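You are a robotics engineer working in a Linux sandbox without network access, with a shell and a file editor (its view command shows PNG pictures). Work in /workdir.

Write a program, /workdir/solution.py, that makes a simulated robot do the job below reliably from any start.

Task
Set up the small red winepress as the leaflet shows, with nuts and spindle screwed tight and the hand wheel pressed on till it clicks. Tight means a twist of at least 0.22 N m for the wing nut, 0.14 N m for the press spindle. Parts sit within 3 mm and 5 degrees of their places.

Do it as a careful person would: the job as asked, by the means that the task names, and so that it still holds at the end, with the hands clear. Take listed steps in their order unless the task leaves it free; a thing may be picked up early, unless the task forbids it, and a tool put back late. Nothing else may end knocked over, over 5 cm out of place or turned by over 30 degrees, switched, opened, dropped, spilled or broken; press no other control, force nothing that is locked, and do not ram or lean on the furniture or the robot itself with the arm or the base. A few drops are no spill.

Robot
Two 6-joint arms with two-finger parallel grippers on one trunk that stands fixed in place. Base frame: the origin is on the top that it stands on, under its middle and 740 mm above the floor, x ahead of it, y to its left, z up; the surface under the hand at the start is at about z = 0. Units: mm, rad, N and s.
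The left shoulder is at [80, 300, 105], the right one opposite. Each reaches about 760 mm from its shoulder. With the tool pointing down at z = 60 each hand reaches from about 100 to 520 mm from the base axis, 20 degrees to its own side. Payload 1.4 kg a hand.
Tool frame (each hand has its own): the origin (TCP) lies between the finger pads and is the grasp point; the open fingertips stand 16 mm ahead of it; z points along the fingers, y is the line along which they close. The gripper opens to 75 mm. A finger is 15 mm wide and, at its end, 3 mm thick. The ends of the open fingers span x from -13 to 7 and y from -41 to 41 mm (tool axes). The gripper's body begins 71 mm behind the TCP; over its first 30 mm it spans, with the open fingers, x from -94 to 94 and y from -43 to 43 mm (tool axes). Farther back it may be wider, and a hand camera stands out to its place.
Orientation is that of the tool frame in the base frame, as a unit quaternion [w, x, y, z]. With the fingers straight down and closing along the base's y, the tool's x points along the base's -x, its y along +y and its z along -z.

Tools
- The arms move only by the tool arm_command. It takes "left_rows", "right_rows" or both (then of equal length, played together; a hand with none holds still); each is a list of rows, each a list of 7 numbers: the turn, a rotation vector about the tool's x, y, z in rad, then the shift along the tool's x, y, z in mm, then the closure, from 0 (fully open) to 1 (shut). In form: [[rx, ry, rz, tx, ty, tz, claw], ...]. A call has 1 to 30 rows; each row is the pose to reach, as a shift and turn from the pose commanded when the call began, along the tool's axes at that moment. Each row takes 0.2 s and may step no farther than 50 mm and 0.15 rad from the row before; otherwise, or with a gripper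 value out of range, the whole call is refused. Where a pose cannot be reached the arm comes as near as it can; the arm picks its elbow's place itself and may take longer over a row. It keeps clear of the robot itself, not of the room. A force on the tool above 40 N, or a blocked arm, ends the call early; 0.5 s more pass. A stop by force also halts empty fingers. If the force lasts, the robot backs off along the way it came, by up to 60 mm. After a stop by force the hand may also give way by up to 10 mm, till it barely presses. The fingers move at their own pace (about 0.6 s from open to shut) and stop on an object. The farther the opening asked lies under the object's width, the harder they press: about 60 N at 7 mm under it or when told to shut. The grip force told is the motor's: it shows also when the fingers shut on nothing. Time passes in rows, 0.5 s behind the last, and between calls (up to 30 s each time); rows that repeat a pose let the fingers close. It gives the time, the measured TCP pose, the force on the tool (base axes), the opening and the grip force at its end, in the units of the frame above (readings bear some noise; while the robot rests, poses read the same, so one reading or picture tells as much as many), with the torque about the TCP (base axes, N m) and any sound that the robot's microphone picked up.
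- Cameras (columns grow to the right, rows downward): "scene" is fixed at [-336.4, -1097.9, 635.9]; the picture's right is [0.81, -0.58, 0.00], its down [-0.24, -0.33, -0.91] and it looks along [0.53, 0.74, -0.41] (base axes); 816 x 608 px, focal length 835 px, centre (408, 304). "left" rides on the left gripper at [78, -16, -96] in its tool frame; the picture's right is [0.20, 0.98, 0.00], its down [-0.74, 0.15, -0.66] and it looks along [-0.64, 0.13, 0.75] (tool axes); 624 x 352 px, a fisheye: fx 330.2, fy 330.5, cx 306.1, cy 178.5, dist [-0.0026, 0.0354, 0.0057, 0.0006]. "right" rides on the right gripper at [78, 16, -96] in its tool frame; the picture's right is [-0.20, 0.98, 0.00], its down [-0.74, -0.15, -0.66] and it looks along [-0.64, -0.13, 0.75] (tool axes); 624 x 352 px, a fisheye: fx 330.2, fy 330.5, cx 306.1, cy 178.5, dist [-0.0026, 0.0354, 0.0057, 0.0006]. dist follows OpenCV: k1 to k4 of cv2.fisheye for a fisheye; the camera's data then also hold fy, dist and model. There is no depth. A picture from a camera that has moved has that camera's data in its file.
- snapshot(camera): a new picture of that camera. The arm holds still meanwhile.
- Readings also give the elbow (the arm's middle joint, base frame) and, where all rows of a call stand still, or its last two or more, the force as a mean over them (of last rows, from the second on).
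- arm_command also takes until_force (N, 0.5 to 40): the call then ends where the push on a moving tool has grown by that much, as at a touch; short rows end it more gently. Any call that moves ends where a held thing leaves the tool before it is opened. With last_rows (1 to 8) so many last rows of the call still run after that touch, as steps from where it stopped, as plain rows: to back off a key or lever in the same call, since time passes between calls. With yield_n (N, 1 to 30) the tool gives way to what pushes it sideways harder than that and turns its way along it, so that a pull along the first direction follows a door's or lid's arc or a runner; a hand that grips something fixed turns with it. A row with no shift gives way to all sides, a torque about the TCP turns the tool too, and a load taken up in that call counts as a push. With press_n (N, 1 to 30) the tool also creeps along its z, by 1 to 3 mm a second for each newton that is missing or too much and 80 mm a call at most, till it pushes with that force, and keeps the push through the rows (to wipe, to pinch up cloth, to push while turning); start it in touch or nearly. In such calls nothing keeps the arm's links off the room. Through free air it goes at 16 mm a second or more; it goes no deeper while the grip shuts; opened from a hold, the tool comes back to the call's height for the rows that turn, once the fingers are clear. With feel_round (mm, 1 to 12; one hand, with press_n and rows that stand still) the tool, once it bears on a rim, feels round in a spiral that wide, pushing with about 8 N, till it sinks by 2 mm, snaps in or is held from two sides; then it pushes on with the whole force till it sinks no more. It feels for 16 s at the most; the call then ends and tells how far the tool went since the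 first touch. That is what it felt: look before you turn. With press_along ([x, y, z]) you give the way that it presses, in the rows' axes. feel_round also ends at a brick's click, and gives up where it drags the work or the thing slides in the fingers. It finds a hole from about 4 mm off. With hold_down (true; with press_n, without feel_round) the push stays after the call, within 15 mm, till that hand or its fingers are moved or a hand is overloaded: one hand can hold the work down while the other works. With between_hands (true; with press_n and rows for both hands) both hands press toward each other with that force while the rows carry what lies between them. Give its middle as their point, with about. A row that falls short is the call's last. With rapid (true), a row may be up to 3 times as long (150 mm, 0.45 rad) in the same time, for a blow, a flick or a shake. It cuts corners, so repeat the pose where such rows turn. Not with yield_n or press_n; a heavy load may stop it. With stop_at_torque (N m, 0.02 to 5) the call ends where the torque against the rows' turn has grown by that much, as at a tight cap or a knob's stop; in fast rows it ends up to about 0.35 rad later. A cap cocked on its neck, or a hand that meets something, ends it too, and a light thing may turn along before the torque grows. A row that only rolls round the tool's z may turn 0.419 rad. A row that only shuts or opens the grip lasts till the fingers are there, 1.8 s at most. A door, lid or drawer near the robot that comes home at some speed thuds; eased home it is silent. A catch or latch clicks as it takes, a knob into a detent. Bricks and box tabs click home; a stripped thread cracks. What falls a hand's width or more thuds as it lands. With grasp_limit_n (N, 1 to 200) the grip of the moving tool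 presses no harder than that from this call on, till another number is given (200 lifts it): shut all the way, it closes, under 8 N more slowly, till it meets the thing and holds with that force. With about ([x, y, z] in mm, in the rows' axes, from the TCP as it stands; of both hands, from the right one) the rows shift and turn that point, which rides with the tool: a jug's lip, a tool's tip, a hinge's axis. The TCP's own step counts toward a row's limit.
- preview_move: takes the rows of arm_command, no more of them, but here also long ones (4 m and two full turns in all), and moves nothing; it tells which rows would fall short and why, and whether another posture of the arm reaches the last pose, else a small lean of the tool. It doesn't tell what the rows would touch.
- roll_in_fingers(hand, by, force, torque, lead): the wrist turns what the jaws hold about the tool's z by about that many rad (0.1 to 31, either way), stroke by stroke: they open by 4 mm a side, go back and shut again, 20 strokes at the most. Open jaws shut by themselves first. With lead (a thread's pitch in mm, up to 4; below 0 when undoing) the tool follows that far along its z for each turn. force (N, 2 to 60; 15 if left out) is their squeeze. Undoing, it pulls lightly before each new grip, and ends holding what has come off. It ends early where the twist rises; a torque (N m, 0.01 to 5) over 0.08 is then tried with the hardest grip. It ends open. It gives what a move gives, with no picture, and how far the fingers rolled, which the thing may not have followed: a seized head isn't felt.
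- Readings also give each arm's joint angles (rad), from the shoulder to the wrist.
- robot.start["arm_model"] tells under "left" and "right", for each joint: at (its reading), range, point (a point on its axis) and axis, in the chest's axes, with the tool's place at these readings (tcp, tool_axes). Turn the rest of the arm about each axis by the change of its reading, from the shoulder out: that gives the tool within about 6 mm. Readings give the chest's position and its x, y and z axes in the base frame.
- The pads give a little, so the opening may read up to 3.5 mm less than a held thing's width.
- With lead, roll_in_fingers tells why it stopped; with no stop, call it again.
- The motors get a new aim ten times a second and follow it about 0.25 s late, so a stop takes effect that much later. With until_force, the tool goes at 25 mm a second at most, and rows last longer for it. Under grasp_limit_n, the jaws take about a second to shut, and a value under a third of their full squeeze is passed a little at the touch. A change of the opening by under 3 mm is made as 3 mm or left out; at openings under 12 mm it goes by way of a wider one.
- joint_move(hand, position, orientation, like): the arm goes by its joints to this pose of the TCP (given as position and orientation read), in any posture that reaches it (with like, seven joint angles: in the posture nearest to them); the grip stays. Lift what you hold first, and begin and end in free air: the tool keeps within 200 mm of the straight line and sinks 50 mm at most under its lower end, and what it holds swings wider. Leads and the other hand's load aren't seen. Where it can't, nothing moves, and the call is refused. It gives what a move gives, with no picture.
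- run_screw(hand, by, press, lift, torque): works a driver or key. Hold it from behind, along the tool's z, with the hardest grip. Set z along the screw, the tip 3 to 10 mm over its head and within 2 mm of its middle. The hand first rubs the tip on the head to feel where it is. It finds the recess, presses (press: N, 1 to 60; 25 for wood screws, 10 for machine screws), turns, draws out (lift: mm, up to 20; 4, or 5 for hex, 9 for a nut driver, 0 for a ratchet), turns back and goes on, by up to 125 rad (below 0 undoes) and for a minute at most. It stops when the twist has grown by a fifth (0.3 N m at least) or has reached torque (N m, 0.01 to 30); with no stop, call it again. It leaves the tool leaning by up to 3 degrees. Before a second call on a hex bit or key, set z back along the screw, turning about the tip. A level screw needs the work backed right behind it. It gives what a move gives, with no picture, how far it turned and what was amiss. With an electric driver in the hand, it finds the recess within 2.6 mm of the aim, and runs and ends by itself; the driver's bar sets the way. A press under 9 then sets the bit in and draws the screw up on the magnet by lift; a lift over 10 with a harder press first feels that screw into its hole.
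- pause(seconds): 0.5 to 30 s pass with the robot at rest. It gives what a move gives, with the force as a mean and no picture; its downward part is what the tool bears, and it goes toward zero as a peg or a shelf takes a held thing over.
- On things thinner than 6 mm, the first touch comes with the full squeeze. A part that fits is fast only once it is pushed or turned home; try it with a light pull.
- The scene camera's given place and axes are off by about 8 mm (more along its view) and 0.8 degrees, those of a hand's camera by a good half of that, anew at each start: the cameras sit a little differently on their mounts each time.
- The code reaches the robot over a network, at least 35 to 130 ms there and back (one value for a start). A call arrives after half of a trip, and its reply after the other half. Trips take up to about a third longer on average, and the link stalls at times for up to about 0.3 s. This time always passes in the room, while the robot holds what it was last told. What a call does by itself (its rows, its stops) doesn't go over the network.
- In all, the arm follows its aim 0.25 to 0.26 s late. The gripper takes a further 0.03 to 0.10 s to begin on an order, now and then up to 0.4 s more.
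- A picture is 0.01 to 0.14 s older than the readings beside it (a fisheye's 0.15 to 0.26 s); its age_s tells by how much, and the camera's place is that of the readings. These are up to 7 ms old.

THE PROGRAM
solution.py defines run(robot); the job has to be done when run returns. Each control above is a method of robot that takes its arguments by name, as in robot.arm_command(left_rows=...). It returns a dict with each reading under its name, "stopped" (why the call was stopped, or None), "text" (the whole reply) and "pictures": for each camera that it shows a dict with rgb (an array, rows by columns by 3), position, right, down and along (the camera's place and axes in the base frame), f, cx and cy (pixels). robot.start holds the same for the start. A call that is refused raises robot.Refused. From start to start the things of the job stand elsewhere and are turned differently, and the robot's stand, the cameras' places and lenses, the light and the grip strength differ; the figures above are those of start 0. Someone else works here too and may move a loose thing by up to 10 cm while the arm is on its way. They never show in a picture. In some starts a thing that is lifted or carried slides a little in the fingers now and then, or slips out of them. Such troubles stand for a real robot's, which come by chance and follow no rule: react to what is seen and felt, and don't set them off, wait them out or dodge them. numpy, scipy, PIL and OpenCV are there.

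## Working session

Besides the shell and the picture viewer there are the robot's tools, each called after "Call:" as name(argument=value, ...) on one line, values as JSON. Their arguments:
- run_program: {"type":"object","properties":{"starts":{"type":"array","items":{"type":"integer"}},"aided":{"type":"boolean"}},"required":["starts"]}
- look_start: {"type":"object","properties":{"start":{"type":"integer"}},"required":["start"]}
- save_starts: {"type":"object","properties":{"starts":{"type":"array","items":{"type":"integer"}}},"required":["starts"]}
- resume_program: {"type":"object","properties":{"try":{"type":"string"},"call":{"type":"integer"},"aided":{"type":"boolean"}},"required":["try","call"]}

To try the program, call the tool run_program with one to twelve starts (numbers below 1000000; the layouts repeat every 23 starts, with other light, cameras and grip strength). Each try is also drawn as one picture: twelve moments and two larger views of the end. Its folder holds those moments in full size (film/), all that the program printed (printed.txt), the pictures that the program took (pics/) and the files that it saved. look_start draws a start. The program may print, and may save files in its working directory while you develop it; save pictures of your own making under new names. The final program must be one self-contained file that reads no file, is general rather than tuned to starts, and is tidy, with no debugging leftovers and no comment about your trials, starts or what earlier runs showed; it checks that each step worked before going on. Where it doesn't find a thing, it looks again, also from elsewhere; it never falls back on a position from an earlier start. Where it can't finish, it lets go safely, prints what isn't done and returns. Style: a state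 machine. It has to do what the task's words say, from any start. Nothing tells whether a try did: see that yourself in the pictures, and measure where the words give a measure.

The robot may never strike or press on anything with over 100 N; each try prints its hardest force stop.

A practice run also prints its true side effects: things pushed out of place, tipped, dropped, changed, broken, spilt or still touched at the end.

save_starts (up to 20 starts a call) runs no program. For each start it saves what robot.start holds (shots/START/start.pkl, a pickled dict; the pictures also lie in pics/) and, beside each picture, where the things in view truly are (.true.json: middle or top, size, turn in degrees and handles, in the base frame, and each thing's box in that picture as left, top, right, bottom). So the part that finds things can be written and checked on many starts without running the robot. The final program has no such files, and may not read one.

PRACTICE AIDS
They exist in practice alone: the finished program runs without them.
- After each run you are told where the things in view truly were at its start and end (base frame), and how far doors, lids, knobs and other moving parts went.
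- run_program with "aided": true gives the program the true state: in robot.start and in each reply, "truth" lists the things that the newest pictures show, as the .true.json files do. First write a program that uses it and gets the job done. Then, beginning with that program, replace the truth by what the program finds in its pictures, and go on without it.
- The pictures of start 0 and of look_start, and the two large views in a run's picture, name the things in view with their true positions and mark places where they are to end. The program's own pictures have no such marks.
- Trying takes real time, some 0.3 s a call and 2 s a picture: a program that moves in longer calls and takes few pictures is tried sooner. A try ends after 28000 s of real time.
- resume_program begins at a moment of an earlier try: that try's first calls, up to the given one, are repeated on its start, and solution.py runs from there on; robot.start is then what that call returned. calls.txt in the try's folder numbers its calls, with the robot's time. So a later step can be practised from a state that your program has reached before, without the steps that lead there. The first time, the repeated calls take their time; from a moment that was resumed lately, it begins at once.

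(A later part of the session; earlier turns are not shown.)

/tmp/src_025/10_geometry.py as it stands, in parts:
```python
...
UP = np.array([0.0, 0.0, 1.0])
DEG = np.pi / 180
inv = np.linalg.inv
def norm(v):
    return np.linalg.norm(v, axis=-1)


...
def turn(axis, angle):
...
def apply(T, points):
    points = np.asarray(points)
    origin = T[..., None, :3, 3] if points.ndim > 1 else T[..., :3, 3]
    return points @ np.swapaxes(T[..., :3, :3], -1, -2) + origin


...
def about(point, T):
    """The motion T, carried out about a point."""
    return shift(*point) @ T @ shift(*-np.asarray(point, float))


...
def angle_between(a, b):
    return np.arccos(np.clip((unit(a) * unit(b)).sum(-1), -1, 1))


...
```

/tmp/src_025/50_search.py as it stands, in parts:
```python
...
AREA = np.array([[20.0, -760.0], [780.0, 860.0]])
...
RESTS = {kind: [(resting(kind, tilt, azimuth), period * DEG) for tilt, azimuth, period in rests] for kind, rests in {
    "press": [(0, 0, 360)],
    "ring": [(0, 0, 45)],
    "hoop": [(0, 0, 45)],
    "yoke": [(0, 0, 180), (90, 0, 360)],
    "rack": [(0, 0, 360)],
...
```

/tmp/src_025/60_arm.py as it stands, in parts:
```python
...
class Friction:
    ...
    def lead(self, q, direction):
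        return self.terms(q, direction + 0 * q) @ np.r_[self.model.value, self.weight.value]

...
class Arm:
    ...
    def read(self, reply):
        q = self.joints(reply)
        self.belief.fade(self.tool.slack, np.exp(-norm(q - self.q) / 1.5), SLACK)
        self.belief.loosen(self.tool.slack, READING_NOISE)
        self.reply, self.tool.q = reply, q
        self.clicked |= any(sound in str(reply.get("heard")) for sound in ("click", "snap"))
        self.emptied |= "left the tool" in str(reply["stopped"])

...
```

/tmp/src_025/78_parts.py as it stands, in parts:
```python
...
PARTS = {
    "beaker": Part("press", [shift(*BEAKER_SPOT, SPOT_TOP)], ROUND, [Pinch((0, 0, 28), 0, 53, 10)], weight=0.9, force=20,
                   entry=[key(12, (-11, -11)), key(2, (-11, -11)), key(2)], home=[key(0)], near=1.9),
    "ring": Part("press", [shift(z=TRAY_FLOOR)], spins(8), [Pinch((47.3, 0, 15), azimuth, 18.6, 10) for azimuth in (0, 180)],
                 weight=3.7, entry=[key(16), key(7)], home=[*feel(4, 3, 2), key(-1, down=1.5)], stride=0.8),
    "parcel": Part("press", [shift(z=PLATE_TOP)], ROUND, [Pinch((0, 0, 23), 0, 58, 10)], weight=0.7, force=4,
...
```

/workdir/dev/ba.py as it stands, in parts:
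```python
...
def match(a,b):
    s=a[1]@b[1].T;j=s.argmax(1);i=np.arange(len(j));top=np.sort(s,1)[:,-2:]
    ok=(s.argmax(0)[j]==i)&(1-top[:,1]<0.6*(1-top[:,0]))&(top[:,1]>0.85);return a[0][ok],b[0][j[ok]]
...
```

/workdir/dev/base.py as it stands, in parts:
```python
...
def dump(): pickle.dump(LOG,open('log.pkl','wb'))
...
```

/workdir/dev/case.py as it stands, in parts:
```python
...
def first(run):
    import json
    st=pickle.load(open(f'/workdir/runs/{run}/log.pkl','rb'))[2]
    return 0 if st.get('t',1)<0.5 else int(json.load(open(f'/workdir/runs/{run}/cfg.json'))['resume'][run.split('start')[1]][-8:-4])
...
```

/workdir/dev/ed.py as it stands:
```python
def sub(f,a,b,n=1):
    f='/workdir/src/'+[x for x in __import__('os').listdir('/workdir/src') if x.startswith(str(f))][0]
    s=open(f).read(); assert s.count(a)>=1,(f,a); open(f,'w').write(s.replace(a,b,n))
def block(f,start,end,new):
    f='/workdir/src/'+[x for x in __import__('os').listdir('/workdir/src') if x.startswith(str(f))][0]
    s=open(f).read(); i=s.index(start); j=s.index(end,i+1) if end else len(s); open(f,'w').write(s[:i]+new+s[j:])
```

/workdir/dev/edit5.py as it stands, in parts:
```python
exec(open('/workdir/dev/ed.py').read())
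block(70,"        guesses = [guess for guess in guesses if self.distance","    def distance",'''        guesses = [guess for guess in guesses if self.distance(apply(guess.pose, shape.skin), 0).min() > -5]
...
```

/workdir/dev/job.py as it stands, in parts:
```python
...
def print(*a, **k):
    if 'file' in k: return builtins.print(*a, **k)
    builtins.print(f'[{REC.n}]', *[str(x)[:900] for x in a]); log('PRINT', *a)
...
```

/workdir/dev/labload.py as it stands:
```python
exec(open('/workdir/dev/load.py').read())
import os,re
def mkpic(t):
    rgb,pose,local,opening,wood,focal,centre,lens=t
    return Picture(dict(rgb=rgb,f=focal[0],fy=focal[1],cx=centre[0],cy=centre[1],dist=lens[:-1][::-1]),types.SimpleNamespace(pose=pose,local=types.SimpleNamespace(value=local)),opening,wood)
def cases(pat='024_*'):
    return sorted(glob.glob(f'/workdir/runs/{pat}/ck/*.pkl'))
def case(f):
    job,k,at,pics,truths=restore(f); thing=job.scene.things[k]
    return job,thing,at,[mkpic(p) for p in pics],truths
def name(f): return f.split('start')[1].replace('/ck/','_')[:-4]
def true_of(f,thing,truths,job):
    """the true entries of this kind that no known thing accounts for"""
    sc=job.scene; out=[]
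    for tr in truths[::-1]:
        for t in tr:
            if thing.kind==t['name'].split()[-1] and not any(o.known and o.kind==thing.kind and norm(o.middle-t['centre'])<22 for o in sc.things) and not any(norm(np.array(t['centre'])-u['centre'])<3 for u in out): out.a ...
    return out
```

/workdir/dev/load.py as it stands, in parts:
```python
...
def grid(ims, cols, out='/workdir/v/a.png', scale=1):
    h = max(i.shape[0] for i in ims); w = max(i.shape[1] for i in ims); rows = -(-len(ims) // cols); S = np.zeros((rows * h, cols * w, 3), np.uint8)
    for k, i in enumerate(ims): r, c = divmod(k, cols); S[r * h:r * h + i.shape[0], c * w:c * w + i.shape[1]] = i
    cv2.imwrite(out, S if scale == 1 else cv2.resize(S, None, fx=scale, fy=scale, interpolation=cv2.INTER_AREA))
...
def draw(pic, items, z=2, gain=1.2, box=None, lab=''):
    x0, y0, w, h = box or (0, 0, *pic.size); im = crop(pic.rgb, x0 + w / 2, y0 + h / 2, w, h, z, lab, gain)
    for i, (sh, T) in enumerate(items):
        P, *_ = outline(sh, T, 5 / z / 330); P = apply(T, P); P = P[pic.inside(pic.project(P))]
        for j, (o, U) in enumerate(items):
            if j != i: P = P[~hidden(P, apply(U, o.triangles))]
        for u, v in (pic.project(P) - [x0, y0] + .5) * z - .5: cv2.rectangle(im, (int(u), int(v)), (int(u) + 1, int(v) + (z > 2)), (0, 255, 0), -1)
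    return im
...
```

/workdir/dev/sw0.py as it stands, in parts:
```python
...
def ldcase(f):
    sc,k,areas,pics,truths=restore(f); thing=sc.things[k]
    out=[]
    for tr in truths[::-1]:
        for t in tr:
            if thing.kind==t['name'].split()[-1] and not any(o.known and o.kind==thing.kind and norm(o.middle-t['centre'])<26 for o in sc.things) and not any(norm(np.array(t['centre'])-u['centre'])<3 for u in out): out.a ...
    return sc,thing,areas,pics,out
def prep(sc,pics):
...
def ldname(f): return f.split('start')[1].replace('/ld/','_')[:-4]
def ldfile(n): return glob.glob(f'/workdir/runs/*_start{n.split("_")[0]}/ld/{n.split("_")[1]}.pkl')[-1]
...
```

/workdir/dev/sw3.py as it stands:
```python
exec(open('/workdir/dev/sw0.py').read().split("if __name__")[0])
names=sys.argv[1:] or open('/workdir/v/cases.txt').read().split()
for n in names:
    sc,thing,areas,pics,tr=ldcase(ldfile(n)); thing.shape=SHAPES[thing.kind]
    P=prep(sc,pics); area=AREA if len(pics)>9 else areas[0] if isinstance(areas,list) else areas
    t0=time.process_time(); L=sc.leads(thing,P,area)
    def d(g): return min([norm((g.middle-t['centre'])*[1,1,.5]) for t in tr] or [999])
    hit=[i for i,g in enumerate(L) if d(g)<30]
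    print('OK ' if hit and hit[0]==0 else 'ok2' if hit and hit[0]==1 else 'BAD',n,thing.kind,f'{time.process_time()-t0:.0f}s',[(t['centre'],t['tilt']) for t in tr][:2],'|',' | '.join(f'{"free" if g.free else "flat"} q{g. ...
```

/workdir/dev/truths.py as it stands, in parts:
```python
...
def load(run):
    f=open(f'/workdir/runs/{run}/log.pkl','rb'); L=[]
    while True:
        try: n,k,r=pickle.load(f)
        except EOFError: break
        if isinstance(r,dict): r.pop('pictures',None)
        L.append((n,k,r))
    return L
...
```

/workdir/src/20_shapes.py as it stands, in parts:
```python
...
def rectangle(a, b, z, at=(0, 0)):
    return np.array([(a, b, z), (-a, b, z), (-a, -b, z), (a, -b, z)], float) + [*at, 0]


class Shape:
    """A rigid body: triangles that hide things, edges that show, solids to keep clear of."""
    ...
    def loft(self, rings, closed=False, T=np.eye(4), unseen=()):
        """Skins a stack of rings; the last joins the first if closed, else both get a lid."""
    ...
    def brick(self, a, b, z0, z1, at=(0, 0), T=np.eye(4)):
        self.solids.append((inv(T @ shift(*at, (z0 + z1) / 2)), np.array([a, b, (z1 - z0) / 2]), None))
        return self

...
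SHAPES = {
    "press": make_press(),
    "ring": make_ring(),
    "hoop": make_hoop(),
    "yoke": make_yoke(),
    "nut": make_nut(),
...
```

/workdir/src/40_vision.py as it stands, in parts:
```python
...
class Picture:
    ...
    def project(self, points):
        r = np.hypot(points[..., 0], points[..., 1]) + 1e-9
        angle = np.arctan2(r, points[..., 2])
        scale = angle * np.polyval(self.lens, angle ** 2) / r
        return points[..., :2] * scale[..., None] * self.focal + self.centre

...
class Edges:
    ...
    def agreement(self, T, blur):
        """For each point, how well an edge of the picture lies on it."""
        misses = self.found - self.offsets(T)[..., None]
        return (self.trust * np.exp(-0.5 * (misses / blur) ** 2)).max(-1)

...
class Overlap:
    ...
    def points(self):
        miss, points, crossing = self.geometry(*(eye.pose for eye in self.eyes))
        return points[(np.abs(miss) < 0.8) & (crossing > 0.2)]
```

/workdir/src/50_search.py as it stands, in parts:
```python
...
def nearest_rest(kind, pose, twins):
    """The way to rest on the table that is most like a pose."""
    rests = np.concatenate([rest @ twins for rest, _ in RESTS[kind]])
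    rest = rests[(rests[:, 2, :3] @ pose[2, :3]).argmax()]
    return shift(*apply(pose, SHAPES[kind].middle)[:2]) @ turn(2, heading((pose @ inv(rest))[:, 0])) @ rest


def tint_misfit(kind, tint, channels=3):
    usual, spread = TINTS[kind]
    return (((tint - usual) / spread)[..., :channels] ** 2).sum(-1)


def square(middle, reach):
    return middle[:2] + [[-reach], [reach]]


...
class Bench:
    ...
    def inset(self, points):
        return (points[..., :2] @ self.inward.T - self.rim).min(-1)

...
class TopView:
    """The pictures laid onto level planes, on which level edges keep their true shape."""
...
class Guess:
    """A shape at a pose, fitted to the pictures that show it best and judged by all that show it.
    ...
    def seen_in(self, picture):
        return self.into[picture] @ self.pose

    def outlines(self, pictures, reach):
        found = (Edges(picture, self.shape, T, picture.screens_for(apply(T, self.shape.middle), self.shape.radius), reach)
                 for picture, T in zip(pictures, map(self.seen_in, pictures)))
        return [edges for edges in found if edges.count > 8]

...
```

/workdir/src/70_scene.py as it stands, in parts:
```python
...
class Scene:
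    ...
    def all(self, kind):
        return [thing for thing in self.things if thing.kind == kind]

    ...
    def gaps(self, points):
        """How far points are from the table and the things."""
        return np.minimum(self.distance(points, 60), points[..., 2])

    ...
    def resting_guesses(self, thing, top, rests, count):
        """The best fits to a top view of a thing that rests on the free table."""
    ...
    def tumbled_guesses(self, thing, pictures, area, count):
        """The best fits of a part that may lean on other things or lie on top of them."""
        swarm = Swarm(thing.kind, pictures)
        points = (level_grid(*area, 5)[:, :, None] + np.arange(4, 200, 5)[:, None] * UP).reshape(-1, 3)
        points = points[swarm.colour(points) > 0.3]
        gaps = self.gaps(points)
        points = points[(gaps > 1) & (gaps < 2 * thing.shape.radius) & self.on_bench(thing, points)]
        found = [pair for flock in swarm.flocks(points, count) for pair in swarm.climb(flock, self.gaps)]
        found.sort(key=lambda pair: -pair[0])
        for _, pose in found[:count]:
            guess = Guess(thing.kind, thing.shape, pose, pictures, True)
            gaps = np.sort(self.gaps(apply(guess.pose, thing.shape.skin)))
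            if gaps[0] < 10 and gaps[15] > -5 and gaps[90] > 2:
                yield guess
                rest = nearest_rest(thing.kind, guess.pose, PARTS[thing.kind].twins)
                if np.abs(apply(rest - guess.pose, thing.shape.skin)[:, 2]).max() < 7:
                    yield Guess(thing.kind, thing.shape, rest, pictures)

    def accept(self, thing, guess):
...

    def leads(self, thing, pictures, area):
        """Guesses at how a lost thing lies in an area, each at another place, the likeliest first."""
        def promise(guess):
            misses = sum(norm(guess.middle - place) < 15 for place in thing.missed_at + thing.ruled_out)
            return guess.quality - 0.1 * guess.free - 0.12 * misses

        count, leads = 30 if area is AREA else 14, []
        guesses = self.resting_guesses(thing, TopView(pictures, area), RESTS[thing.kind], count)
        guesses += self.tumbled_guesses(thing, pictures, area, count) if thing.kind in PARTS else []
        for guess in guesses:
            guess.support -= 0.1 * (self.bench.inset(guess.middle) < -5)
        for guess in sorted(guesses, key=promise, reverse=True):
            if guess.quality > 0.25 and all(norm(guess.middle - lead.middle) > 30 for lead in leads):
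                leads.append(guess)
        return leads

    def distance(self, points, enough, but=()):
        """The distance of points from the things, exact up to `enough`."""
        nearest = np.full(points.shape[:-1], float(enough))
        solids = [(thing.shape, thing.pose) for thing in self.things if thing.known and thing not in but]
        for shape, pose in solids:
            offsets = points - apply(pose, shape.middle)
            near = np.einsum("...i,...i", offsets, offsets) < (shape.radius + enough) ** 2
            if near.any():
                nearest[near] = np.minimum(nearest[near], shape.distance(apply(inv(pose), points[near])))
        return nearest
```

```bash
cd /workdir && export OMP_NUM_THREADS=1 OPENBLAS_NUM_THREADS=1; cat > /tmp/e4.py <<'EOF'
exec(open('/workdir/dev/ed.py').read())
sub(70,'''            if gaps[0] < 10 and gaps[15] > -5 and gaps[90] > 2:
                yield guess
                rest = nearest_rest(thing.kind, guess.pose, PARTS[thing.kind].twins)
                if np.abs(apply(rest - guess.pose, thing.shape.skin)[:, 2]).max() < 7:
                    yield Guess(thing.kind, thing.shape, rest, pictures)
''','''            guess.support -= 0.15 * (gaps[0] > 10 or gaps[15] < -5 or gaps[90] < 2)
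            yield guess
            rest = nearest_rest(thing.kind, guess.pose, PARTS[thing.kind].twins)
            if np.abs(apply(rest - guess.pose, thing.shape.skin)[:, 2]).max() < 7:
                yield Guess(thing.kind, thing.shape, rest, pictures)
''')
sub(70,'''        for _, pose in found[:count]:
            guess = Guess(''','''        for pose in distinct([pose for _, pose in found], thing.shape)[:count]:
            guess = Guess(''')
sub(50,'''def tint_misfit(''','''def distinct(poses, shape):
    """Leaves out the poses that put a shape nearly where an earlier one does."""
    kept = []
    for pose in poses:
        if all(np.abs(shape.distance(apply(inv(other) @ pose, shape.skin)) - shape.distance(shape.skin)).mean() > 1
               for other in kept):
            kept.append(pose)
    return kept


def tint_misfit(''')
EOF
python3 /tmp/e4.py;  C=($(cat v/cases.txt)); timeout 570 python3 dev/sw3.py ${C[@]:0:46} > /tmp/b1.txt 2>&1 & timeout 570 python3 dev/sw3.py ${C[@]:46} > /tmp/b2.txt 2>&1; wait; cat /tmp/a1.txt /tmp/a2.txt | sed 's/ [0-9]*s \[.*\] |/ /' > /tmp/a.txt;  cat /tmp/b1.txt /tmp/b2.txt | sed 's/ [0-9]*s \[.*\] |/ /'> /tmp/b.txt; diff <(cut -d'|' -f1 /tmp/a.txt) <(cut -d'|' -f1 /tmp/b.txt) | grep '^[<>]' | sort -k3,3 -s | cut -c1-120; grep -o '| [a-z]* q[0-9.]* d[0-9]* z[0-9]*' /tmp/b.txt | awk '{d=substr($4,2)+0; q=substr($3,2)+0; if(d>25&&q>0.45) print}' | tr '\n' ' '
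```

```text
< OK  105_0154 parcel  free q0.80 d7 z16 t1
> OK  105_0154 parcel  free q0.77 d7 z17 t1
< OK  105_0187 parcel  free q0.77 d7 z16 t1
> OK  105_0187 parcel  free q0.76 d7 z16 t1 
< OK  105_0983 hoop  flat q0.94 d11 z9 t0
> OK  105_0983 hoop  flat q0.93 d11 z9 t0 
< OK  105_1015 hoop  flat q0.91 d8 z8 t0
> OK  105_1015 hoop  flat q0.91 d8 z9 t0 
> OK  106_0173 ring  free q0.65 d3 z21 t8
< OK  107_0341 ring  flat q0.75 d10 z11 t0
> OK  107_0341 ring  flat q0.74 d10 z11 t0
< OK  107_0404 parcel  free q0.84 d5 z17 t1 
> OK  107_0404 parcel  flat q0.72 d5 z18 t0 
< OK  107_1482 hoop  free q0.86 d12 z7 t0
> OK  107_1482 hoop  free q0.86 d12 z7 t0 
< OK  107_1541 plunger  free q0.73 d6 z46 t33
> OK  107_1541 plunger  free q0.72 d6 z47 t33
< OK  108_0058 beaker  flat q1.03 d4 z20 t0 
> OK  108_0058 beaker  flat q1.02 d4 z20 t0 
< OK  108_0089 beaker  flat q1.03 d4 z26 t88
> OK  108_0089 beaker  flat q1.03 d4 z26 t88 
< OK  108_0126 beaker  flat q0.87 d4 z26 t88
> OK  108_0126 beaker  flat q0.84 d4 z26 t88
< OK  108_0280 beaker  flat q0.88 d5 z26 t88
> OK  108_0280 beaker  flat q0.77 d5 z26 t88
< OK  108_0386 parcel  free q0.99 d4 z16 t1 
> OK  108_0386 parcel  free q0.94 d4 z16 t1 
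< OK  108_0615 stave  flat q0.85 d3 z6 t90
> OK  108_0615 stave  flat q0.85 d3 z6 t90 
< OK  108_0718 stave  free q0.82 d4 z59 t29 
> OK  108_0718 stave  free q0.80 d4 z59 t29 
< OK  108_0868 stave  free q0.76 d4 z60 t29 
> OK  108_0868 stave  free q0.44 d11 z58 t21
< OK  108_1008 stave  free q0.57 d3 z68 t22
> OK  108_1008 stave  free q0.57 d3 z68 t22 
< OK  108_1092 stave  free q0.91 d4 z21 t81 
> OK  108_1092 stave  free q0.90 d4 z21 t81 
< OK  108_1270 stave  free q0.79 d4 z21 t81 
> OK  108_1270 stave  free q0.78 d4 z21 t81 
< OK  109_0475 parcel  flat q0.63 d11 z18 t0 
> OK  109_0475 parcel  flat q0.62 d11 z18 t0 
< OK  109_0731 stave  flat q0.64 d6 z6 t90 
> OK  109_0731 stave  flat q0.62 d7 z6 t90 
< OK  109_0826 stave  free q0.80 d4 z21 t80 
> OK  109_0826 stave  free q0.79 d4 z21 t81 
< OK  110_0068 beaker  flat q0.96 d3 z20 t0
> OK  110_0068 beaker  flat q0.95 d3 z20 t0
< OK  110_0390 parcel  free q0.91 d4 z17 t0 
> OK  110_0390 parcel  free q0.86 d4 z17 t1 
< OK  110_1235 stave  free q0.77 d1 z27 t70
> OK  110_1235 stave  free q0.77 d1 z27 t70 
< OK  111_1709 hoop  flat q1.07 d12 z9 t0
> OK  111_1709 hoop  flat q1.07 d12 z8 t0 
< OK  112_0352 parcel  flat q0.61 d19 z29 t90 
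> OK  112_0352 parcel  free q0.68 d20 z29 t91 
< OK  112_0986 stave  flat q0.72 d23 z6 t90
> OK  112_0986 stave  flat q0.72 d23 z6 t90 
< OK  113_0060 beaker  flat q1.07 d9 z20 t0 
> OK  113_0060 beaker  flat q1.06 d9 z20 t0 
< OK  114_0069 beaker  flat q0.95 d1 z26 t88
> OK  114_0069 beaker  flat q0.94 d1 z26 t88
< OK  114_0096 beaker  flat q0.90 d2 z26 t88
> OK  114_0096 beaker  flat q0.87 d2 z26 t88 
< OK  114_0129 beaker  flat q1.01 d2 z26 t88 
> OK  114_0129 beaker  flat q0.99 d2 z26 t88 
< OK  114_0395 parcel  free q0.75 d2 z16 t1 
> OK  114_0395 parcel  free q0.74 d2 z16 t1 
< OK  114_0704 stave  flat q0.44 d4 z45 t0
> OK  114_0704 stave  free q0.58 d2 z61 t35 
< BAD 106_0173 ring  
< BAD 111_0418 parcel  free q0.64 d174 z18 t16 
> BAD 111_0418 parcel  free q0.62 d173 z19 t17 
| free q0.67 d204 z34 | flat q0.79 d36 z7 | flat q0.74 d34 z7 | free q0.46 d111 z24 | free q0.57 d40 z14 | free q0.46 d70 z57 | free q0.65 d160 z68 | free q0.62 d210 z21 | free q0.51 d215 z34 | free q0.51 d207 z35 | flat q0.53 d44 z13 | free q0.49 d292 z13 | free q0.55 d91 z32 | free q0.47 d120 z25 | flat q0.58 d30 z6 | flat q0.50 d90 z6 
```

```bash
cd /workdir && grep -n "def distinct" -A10 src/50_search.py && grep -n "def tumbled_guesses" -A22 src/70_scene.py; grep "108_0868\|114_0704" /tmp/a.txt /tmp/b.txt
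```

```text
59:def distinct(poses, shape):
60-    """Leaves out the poses that put a shape nearly where an earlier one does."""
61-    kept = []
62-    for pose in poses:
63-        if all(np.abs(shape.distance(apply(inv(other) @ pose, shape.skin)) - shape.distance(shape.skin)).mean() > 1
64-               for other in kept):
65-            kept.append(pose)
66-    return kept
67-
68-
69-def tint_misfit(kind, tint, channels=3):
227:    def tumbled_guesses(self, thing, pictures, area, count):
228-        """The best fits of a part that may lean on other things or lie on top of them."""
229-        swarm = Swarm(thing.kind, pictures)
230-        points = (level_grid(*area, 5)[:, :, None] + np.arange(4, 200, 5)[:, None] * UP).reshape(-1, 3)
231-        points = points[swarm.colour(points) > 0.3]
232-        gaps = self.gaps(points)
233-        points = points[(gaps > 1) & (gaps < 2 * thing.shape.radius) & self.on_bench(thing, points)]
234-        found = [pair for flock in swarm.flocks(points, count) for pair in swarm.climb(flock, self.gaps)]
235-        found.sort(key=lambda pair: -pair[0])
236-        for pose in distinct([pose for _, pose in found], thing.shape)[:count]:
237-            guess = Guess(thing.kind, thing.shape, pose, pictures, True)
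238-            gaps = np.sort(self.gaps(apply(guess.pose, thing.shape.skin)))
239-            guess.support -= 0.15 * (gaps[0] > 10 or gaps[15] < -5 or gaps[90] < 2)
240-            yield guess
241-            rest = nearest_rest(thing.kind, guess.pose, PARTS[thing.kind].twins)
242-            if np.abs(apply(rest - guess.pose, thing.shape.skin)[:, 2]).max() < 7:
243-                yield Guess(thing.kind, thing.shape, rest, pictures)
244-
245-    def accept(self, thing, guess):
246-        pose = guess.or_reversed().pose
247-        if thing.kind in ALIKE_UPSIDE_DOWN and pose[2, 2] < 0:
248-            pose = pose @ about(thing.shape.middle, turn(0, np.pi))
249-        thing.put(pose, TUMBLED if guess.free else 2 * ON_TABLE)
/tmp/a.txt:OK  108_0868 stave  free q0.76 d4 z60 t29 | free q0.36 d10 z66 t7
/tmp/a.txt:OK  114_0704 stave  flat q0.44 d4 z45 t0
/tmp/b.txt:OK  108_0868 stave  free q0.44 d11 z58 t21
/tmp/b.txt:OK  114_0704 stave  free q0.58 d2 z61 t35 | flat q0.44 d4 z45 t0 | free q0.44 d55 z46 t33
```

```bash
cd /workdir && export OMP_NUM_THREADS=1 OPENBLAS_NUM_THREADS=1; cat > /tmp/e5.py <<'EOF'
exec(open('/workdir/dev/ed.py').read())
sub(50,'''.mean() > 1
''','''.mean() > 0.6
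''')
block(70,'    def leads(','    def distance(','''    def leads(self, thing, pictures, area):
        """Guesses at how a lost thing lies in an area, each at another place, the likeliest first."""
        def promise(guess):
            return guess.quality - 0.1 * guess.free

        def misses(guess):
            return sum(norm(guess.middle - place) < 15 for place in thing.missed_at + thing.ruled_out)

        count, leads = 30 if area is AREA else 14, []
        guesses = self.resting_guesses(thing, TopView(pictures, area), RESTS[thing.kind], count)
        guesses += self.tumbled_guesses(thing, pictures, area, count) if thing.kind in PARTS else []
        for guess in guesses:
            guess.support -= 0.1 * (self.bench.inset(guess.middle) < -5)
        for guess in sorted(guesses, key=promise, reverse=True):
            if guess.quality > 0.25 and all(norm(guess.middle - lead.middle) > 30 for lead in leads):
                leads.append(guess)
        return sorted(leads, key=lambda guess: 0.12 * misses(guess) - promise(guess))

''')
EOF
python3 /tmp/e5.py
cat > dev/fl1.py <<'EOF'
exec(open('/workdir/dev/sw0.py').read().split("if __name__")[0])
out=[];seen=set()
for f in sorted(glob.glob('/workdir/runs/025_*/ld/*.pkl')):
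    if not os.path.exists(f[:-4]+'.jpg') and os.path.getsize(f)>6e6: continue
    sc,thing,areas,pics,tr=ldcase(f)
    if thing.kind!='stave' or len(pics)!=3 or len(areas)!=1: continue
    mid=areas[0].mean(0); r=np.ptp(areas[0],axis=0)[0]/2
    tr=[t for t in tr if np.abs(np.array(t['centre'][:2])-mid).max()<r-10 and 12<t['tilt'] and abs(t['tilt']-90)>5]
    if not tr: continue
    P=prep(sc,pics); t=tr[0]; thing.ruled_out=[]; thing.missed_at=[np.zeros(3)]
    L=sc.leads(thing,P,square(np.array(t['centre']),50))
    if L and norm(L[0].middle-t['centre'])<22 and L[0].quality>0.5:
        g=L[0]; tilt=angle_between(g.pose[:3,2],UP)/DEG; pose=g.pose
        if abs(tilt-t['tilt'])>abs(180-tilt-t['tilt']): pose=pose@about(g.shape.middle,turn(0,np.pi))
        out.append((ldname(f),r,pose)); print(ldname(f),r,t['tilt'],round(tilt),round(g.quality,2),flush=True)
pickle.dump(out,open('/workdir/v/flips.pkl','wb'))
EOF
timeout 570 python3 dev/fl1.py | tr '\n' ';'
```

```text
105_0476 200.0 102 79 0.65;105_0484 50.0 80 80 0.67;105_0718 200.0 83 84 0.68;105_0727 50.0 83 83 0.74;105_0803 200.0 83 83 0.61;105_0881 200.0 83 84 0.68;108_0718 200.0 30 29 0.82;108_0868 200.0 30 29 0.78;108_0882 200.0 30 29 0.78;108_1008 200.0 22 22 0.57;108_1092 200.0 81 81 0.91;108_1270 200.0 81 81 0.79;108_1351 200.0 81 81 0.74;108_1571 200.0 106 105 0.76;108_1614 200.0 81 80 0.99;109_0826 200.0 80 80 0.8;109_0834 50.0 80 80 0.81;109_0952 200.0 80 80 0.8;109_0963 50.0 80 101 0.8;110_0460 200.00000000000003 79 80 0.59;110_0468 50.0 79 102 0.87;110_0569 200.0 110 70 0.75;110_0780 199.99999999999997 109 70 0.76;110_0789 50.0 79 79 0.82;110_0805 200.0 109 70 0.73;110_0814 50.0 79 80 0.8;110_1235 200.0 109 70 0.77;110_1320 200.0 109 71 0.77;110_1395 200.0 109 70 0.77;114_0455 200.0 36 35 0.74;114_0704 200.0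 36 35 0.59;114_0773 200.0 36 35 0.58;114_0937 200.0 35 146 0.76;114_1027 200.0 99 98 0.62;114_1130 200.0 99 99 0.68;114_1232 200.0 98 98 0.66;114_1359 200.0 98 98 0.62;114_1455 200.0 98 82 0.62;114_1551 200.0 98 98 0.61;114_1640 200.0 98 99 0.63;
```

```bash
cd /workdir && export OMP_NUM_THREADS=1 OPENBLAS_NUM_THREADS=1; cat > dev/fl2.py <<'EOF'
exec(open('/workdir/dev/sw0.py').read().split("if __name__")[0])
F=about(SHAPES['stave'].middle,turn(0,np.pi)); ims=[]
def ends(g,blur,base):
    tot=0
    for e in g.outlines(list(g.into),3):
        near=np.abs(e.points[:,2]-45)>41.5
        tot+=(e.agreement(g.seen_in(e.picture),blur)[near]-base).sum()
    return tot
for n,r,pose in pickle.load(open('/workdir/v/flips.pkl','rb')):
    sc,thing,areas,pics,tr=ldcase(ldfile(n)); P=prep(sc,pics)
    a,b=(Guess('stave',thing.shape,p,P,True) for p in (pose,pose@F))
    print(n,r,f'merit {a.merit-b.merit:+.3f}',' '.join(f'{ends(a,bl,ba)-ends(b,bl,ba):+.1f}' for bl,ba in ((0.5,0.3),(0.7,0.4),(0.7,0.2),(1,0.5))))
    if n in sys.argv[1:]:
        for p in P:
            for z in (0,90):
                T=inv(p.eye.pose)@a.pose; u,v=p.project(apply(T,[0,0,z])); ims.append(draw(p,[(thing.shape,T)] if 0 else [],5,1.2,(int(u)-30,int(v)-30,60,60),f'{n} z{z}'))
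if ims: grid(ims,6)
EOF
timeout 570 python3 dev/fl2.py 110_0569 110_0468 109_0963 105_0484
```

```text
105_0476 200.0 merit -0.010 -1.0 -0.0 +1.4 -0.1
105_0484 50.0 merit +0.021 +6.2 +6.9 +2.9 +7.4
105_0718 200.0 merit +0.040 +6.8 +9.2 +4.0 +10.9
105_0727 50.0 merit +0.025 +6.0 +8.2 +6.6 +10.3
105_0803 200.0 merit +0.068 +0.4 +0.9 +0.9 +1.1
105_0881 200.0 merit +0.040 +8.1 +8.9 +6.1 +9.3
108_0718 200.0 merit +0.050 +2.6 +4.5 -3.3 +6.7
108_0868 200.0 merit +0.036 +1.8 +2.8 -9.4 +3.9
108_0882 200.0 merit +0.052 -1.2 +0.5 -11.9 +2.9
108_1008 200.0 merit +0.017 +7.4 +10.6 +0.8 +12.9
108_1092 200.0 merit +0.027 +10.2 +7.0 +8.2 +3.9
108_1270 200.0 merit +0.001 +0.6 -0.9 +2.1 -2.5
108_1351 200.0 merit +0.010 -2.9 -2.6 -0.6 -3.3
108_1571 200.0 merit +0.026 +7.6 +5.5 +4.3 +3.5
108_1614 200.0 merit -0.015 -0.8 -1.2 +1.4 -1.7
109_0826 200.0 merit -0.005 +3.5 +2.8 +4.8 +1.5
109_0834 50.0 merit +0.010 +8.1 +5.4 +3.8 +3.1
109_0952 200.0 merit +0.003 +2.3 +1.1 +0.1 +0.6
109_0963 50.0 merit -0.006 -2.3 -0.7 -2.7 +1.2
110_0460 200.00000000000003 merit +0.031 -0.3 +0.9 -0.7 +3.2
110_0468 50.0 merit -0.020 +0.7 -2.5 -2.3 -5.2
110_0569 200.0 merit -0.010 -0.2 -1.9 +4.5 -4.3
110_0780 199.99999999999997 merit -0.004 +4.5 +1.7 +11.3 -1.3
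110_0789 50.0 merit +0.027 +13.8 +8.9 +10.7 +4.2
110_0805 200.0 merit +0.027 -3.2 -5.2 +1.8 -6.7
110_0814 50.0 merit +0.036 +9.2 +7.5 +8.9 +4.2
110_1235 200.0 merit -0.018 -5.0 -6.0 -0.6 -6.9
110_1320 200.0 merit -0.046 -9.6 -9.9 -5.1 -9.3
110_1395 200.0 merit -0.035 -7.7 -7.5 -2.1 -7.4
114_0455 200.0 merit +0.045 +2.6 +5.2 +0.2 +7.5
114_0704 200.0 merit +0.032 +4.2 +5.1 +1.3 +6.2
114_0773 200.0 merit +0.039 +2.2 +4.4 -1.2 +6.8
114_0937 200.0 merit +0.020 +0.7 +2.0 -0.0 +3.3
114_1027 200.0 merit +0.043 +12.5 +9.9 +14.3 +6.3
114_1130 200.0 merit +0.069 +13.5 +13.8 +18.4 +12.0
114_1232 200.0 merit +0.007 +3.9 +4.3 +9.5 +4.0
114_1359 200.0 merit +0.006 +7.0 +6.5 +12.3 +4.7
114_1455 200.0 merit -0.010 +7.8 +6.1 +10.7 +3.4
114_1551 200.0 merit +0.047 +10.7 +9.4 +15.0 +6.7
114_1640 200.0 merit +0.047 +10.5 +8.5 +13.9 +5.6
```

View /workdir/v/a.png

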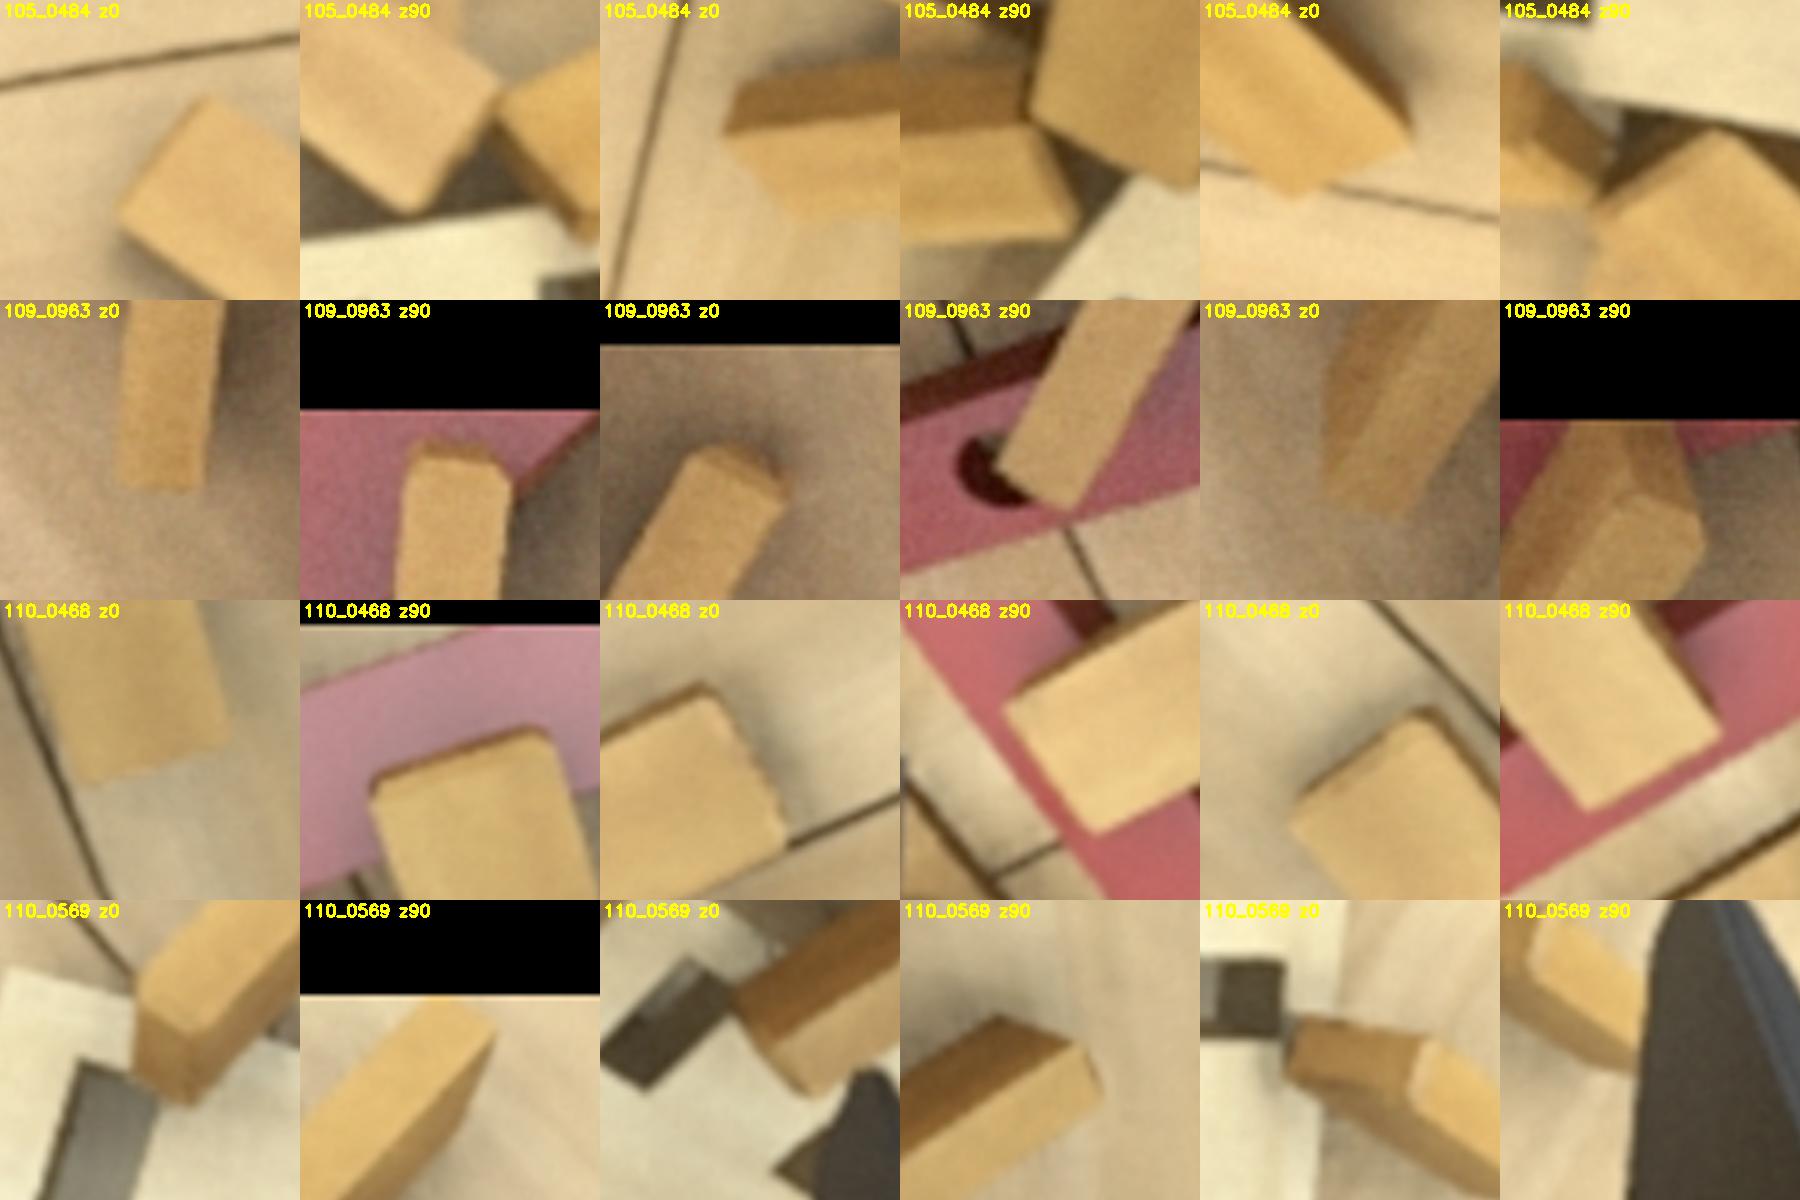

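```bash
cd /workdir && grep "examine stave" runs/025_start110/dev.txt | head -12 | cut -c1-40 | tr '\n' ' '; python3 - <<'EOF'
import re,glob,cv2,numpy as np
ims=[]
for run in ('025_start110','025_start113','022_start4' ):
    try: L=[int(m.group(1)) for l in open(f'/workdir/runs/{run}/dev.txt') for m in [re.match(r'\[(\d+)\]\s+examine stave',l)] if m]
    except Exception as e: continue
    for c in L[1:3]+L[12:14]:
        f=sorted(glob.glob(f'/workdir/runs/{run}/pics/*'))
        im=cv2.imread(f'/workdir/runs/{run}/ov/{c:04d}.jpg'); ims.append(im[100:600,400:900])
for run in ('025_start109','025_start111'):
    L=[int(m.group(1)) for l in open(f'/workdir/runs/{run}/dev.txt') for m in [re.match(r'\[(\d+)\]\s+examine stave',l)] if m]
    for c in L[1:3]+L[12:14]:
        im=cv2.imread(f'/workdir/runs/{run}/ov/{c:04d}.jpg'); ims.append(im[100:600,400:900])
ims=ims[:12]; ims+=[ims[0]*0]*(-len(ims)%4)
cv2.imwrite('/workdir/v/a.png',np.vstack([np.hstack(ims[i:i+4]) for i in range(0,len(ims),4)]))
EOF
```

```text
[439]  examine stave sup 1.04 moved (-0. [441]  examine stave sup 0.92 moved (-0. [447]  examine stave sup 1.10 moved (-0. [474]  examine stave sup 0.86 moved (3.1 [476]  examine stave sup 0.69 moved (0.4 [485]  examine stave sup 0.94 moved (-1. [487]  examine stave sup 0.91 moved (0.3 [489]  examine stave sup 0.96 moved (0.1 [498]  examine stave sup 0.97 moved (-0. [507]  examine stave sup 0.99 moved (-0. [512]  examine stave sup 0.99 moved (-0. [519]  examine stave sup 0.93 moved (-0. 
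```

View /workdir/v/a.png

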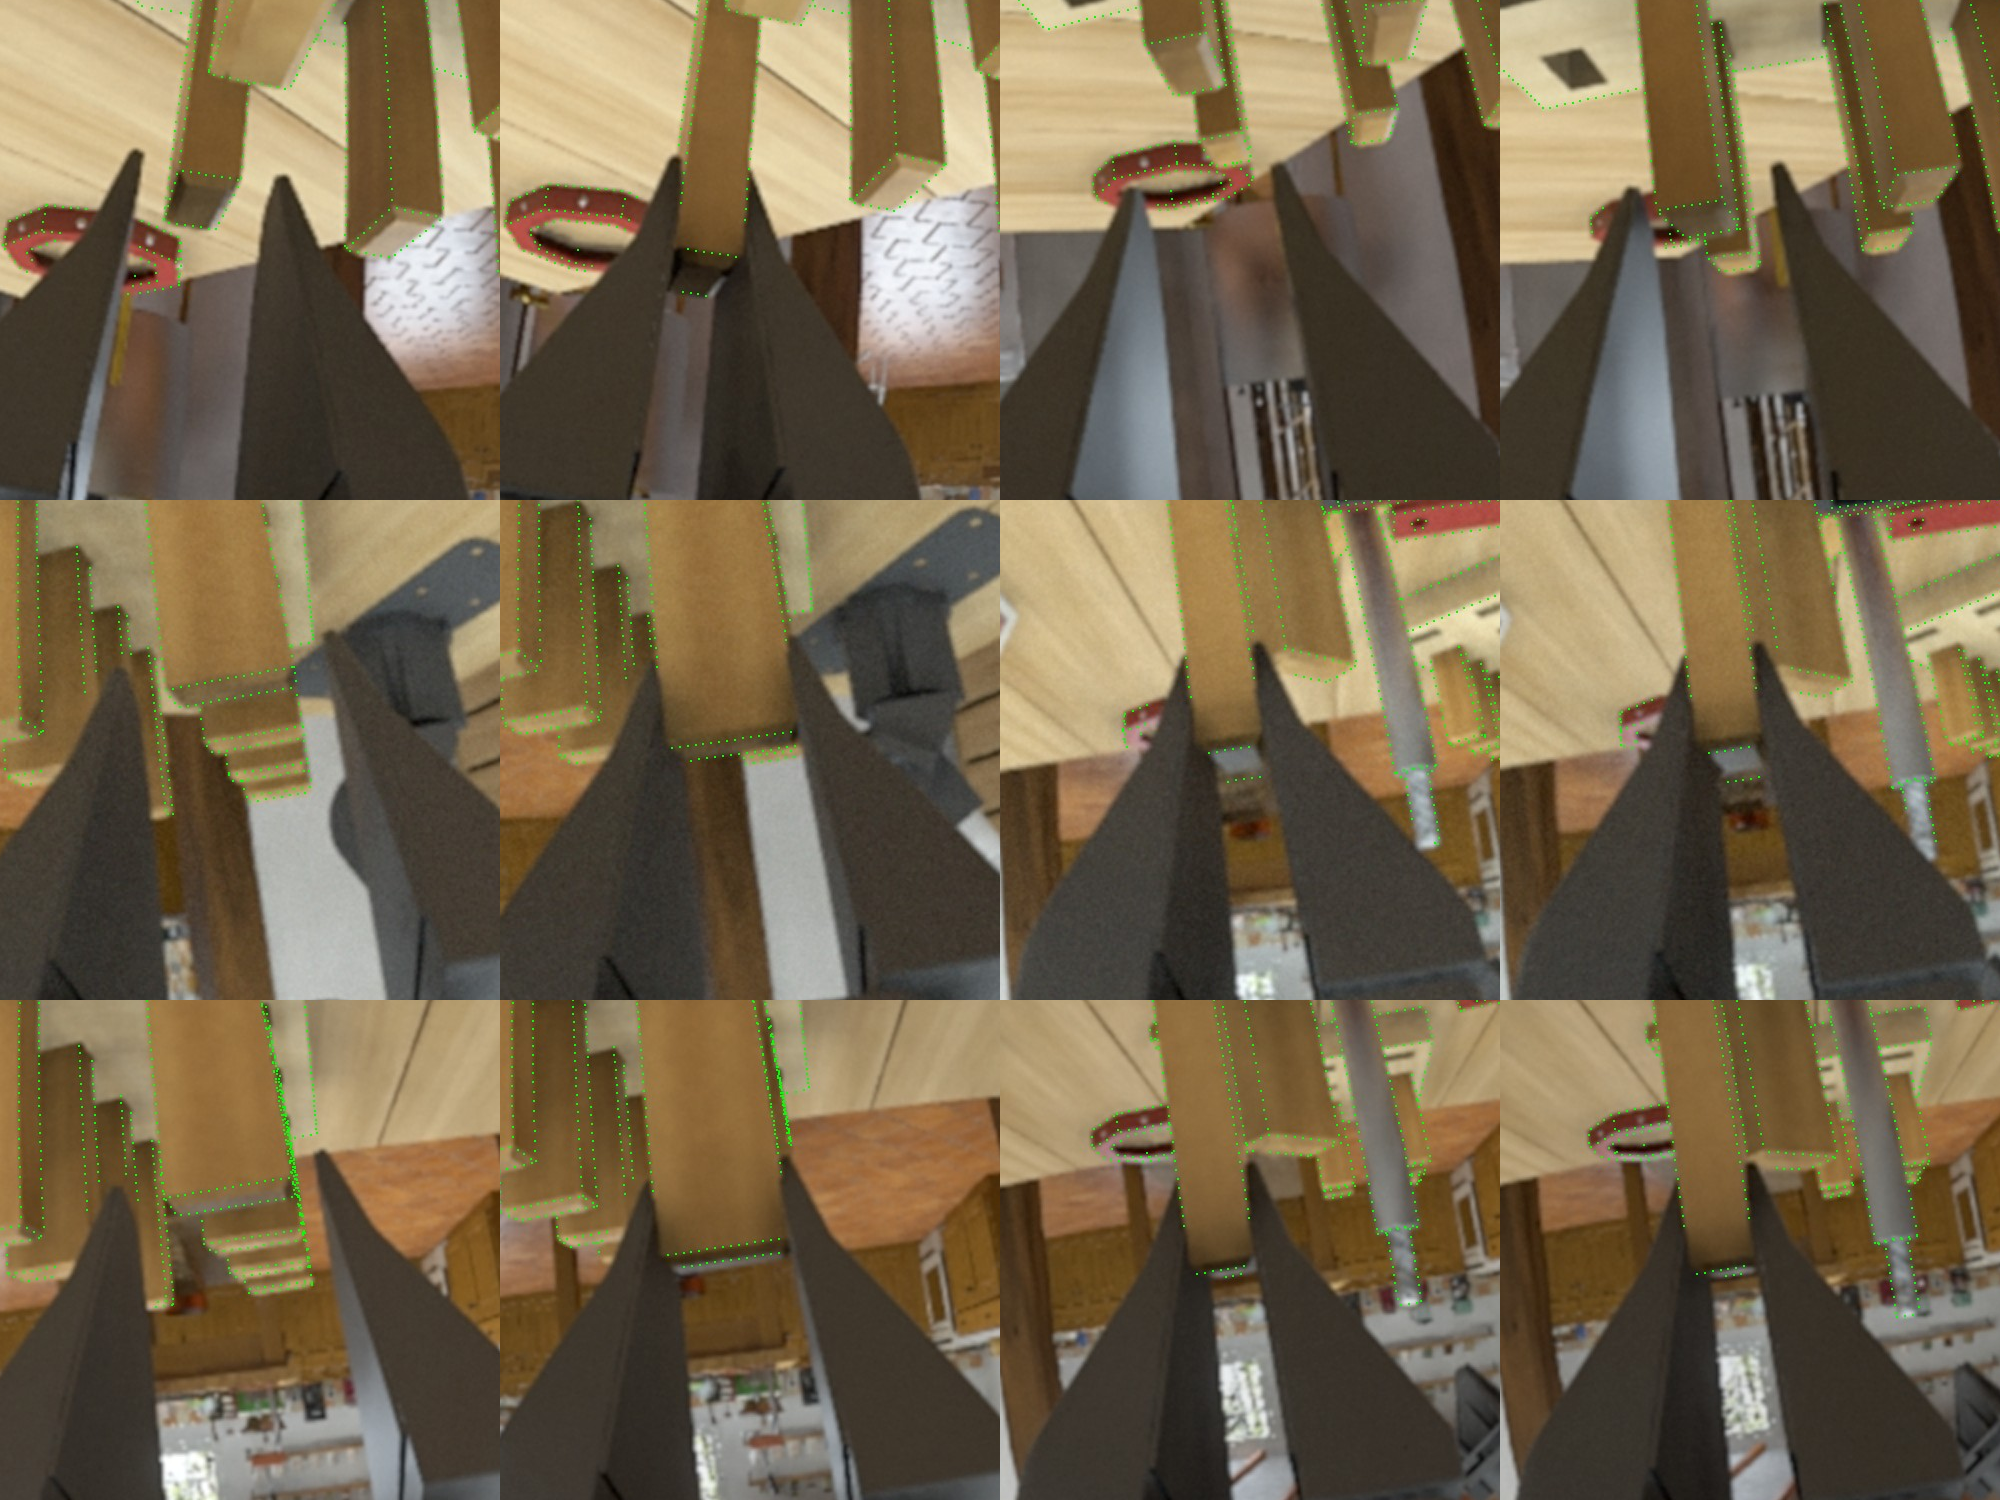

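```bash
cd /workdir && export OMP_NUM_THREADS=1 OPENBLAS_NUM_THREADS=1; cat > dev/fl3.py <<'EOF'
exec(open('/workdir/dev/sw0.py').read().split("if __name__")[0])
def mk(c,h,top=True,a=6,b=13,L=90):
    r=[rectangle(a-c,b-c,0),rectangle(a,b,h)]+([rectangle(a,b,L-h),rectangle(a-c,b-c,L)] if top else [rectangle(a,b,L)])
    return Shape().loft(r).brick(6,13,0,90)
C=[]
for n,r,pose in pickle.load(open('/workdir/v/flips.pkl','rb')):
    if r>100 and n not in ('108_1092','108_1614','114_0455','108_0718','110_0569'): continue
    sc,thing,areas,pics,tr=ldcase(ldfile(n)); C.append((prep(sc,pics),pose))
for p in [(2.4,2.4,False),(2.4,2.4),(2,2),(1.5,1.5),(2,3),(1.5,3),(3,3),(2.4,3.5),(2,2,True,6,13,89.5),(2,2,True,5.8,12.8)]:
    sh=mk(*p); G=[Guess('stave',sh,pose,P,True) for P,pose in C]
    print(p,np.mean([g.support for g in G]).round(3),np.array([g.support for g in G]),flush=True)
EOF
timeout 570 python3 dev/fl3.py
```

```text
(2.4, 2.4, False) 0.6 [0.5  0.54 0.63 0.67 0.71 0.59 0.6  0.62 0.55 0.59 0.59 0.61]
(2.4, 2.4) 0.587 [0.49 0.53 0.55 0.67 0.72 0.58 0.6  0.64 0.54 0.57 0.58 0.56]
(2, 2) 0.6 [0.5  0.53 0.59 0.68 0.72 0.59 0.61 0.64 0.56 0.6  0.59 0.58]
(1.5, 1.5) 0.595 [0.49 0.52 0.58 0.69 0.72 0.59 0.61 0.64 0.55 0.58 0.59 0.58]
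(2, 3) 0.572 [0.48 0.51 0.55 0.65 0.72 0.58 0.57 0.6  0.54 0.56 0.57 0.54]
(1.5, 3) 0.621 [0.51 0.55 0.6  0.7  0.74 0.63 0.63 0.67 0.62 0.59 0.63 0.58]
(3, 3) 0.561 [0.48 0.52 0.51 0.65 0.71 0.56 0.54 0.6  0.51 0.56 0.56 0.54]
(2.4, 3.5) 0.552 [0.46 0.5  0.53 0.63 0.71 0.55 0.57 0.58 0.52 0.53 0.55 0.5 ]
(2, 2, True, 6, 13, 89.5) 0.589 [0.5  0.53 0.58 0.66 0.73 0.57 0.6  0.62 0.55 0.58 0.59 0.57]
(2, 2, True, 5.8, 12.8) 0.569 [0.48 0.52 0.54 0.65 0.67 0.56 0.57 0.62 0.53 0.54 0.58 0.55]
```

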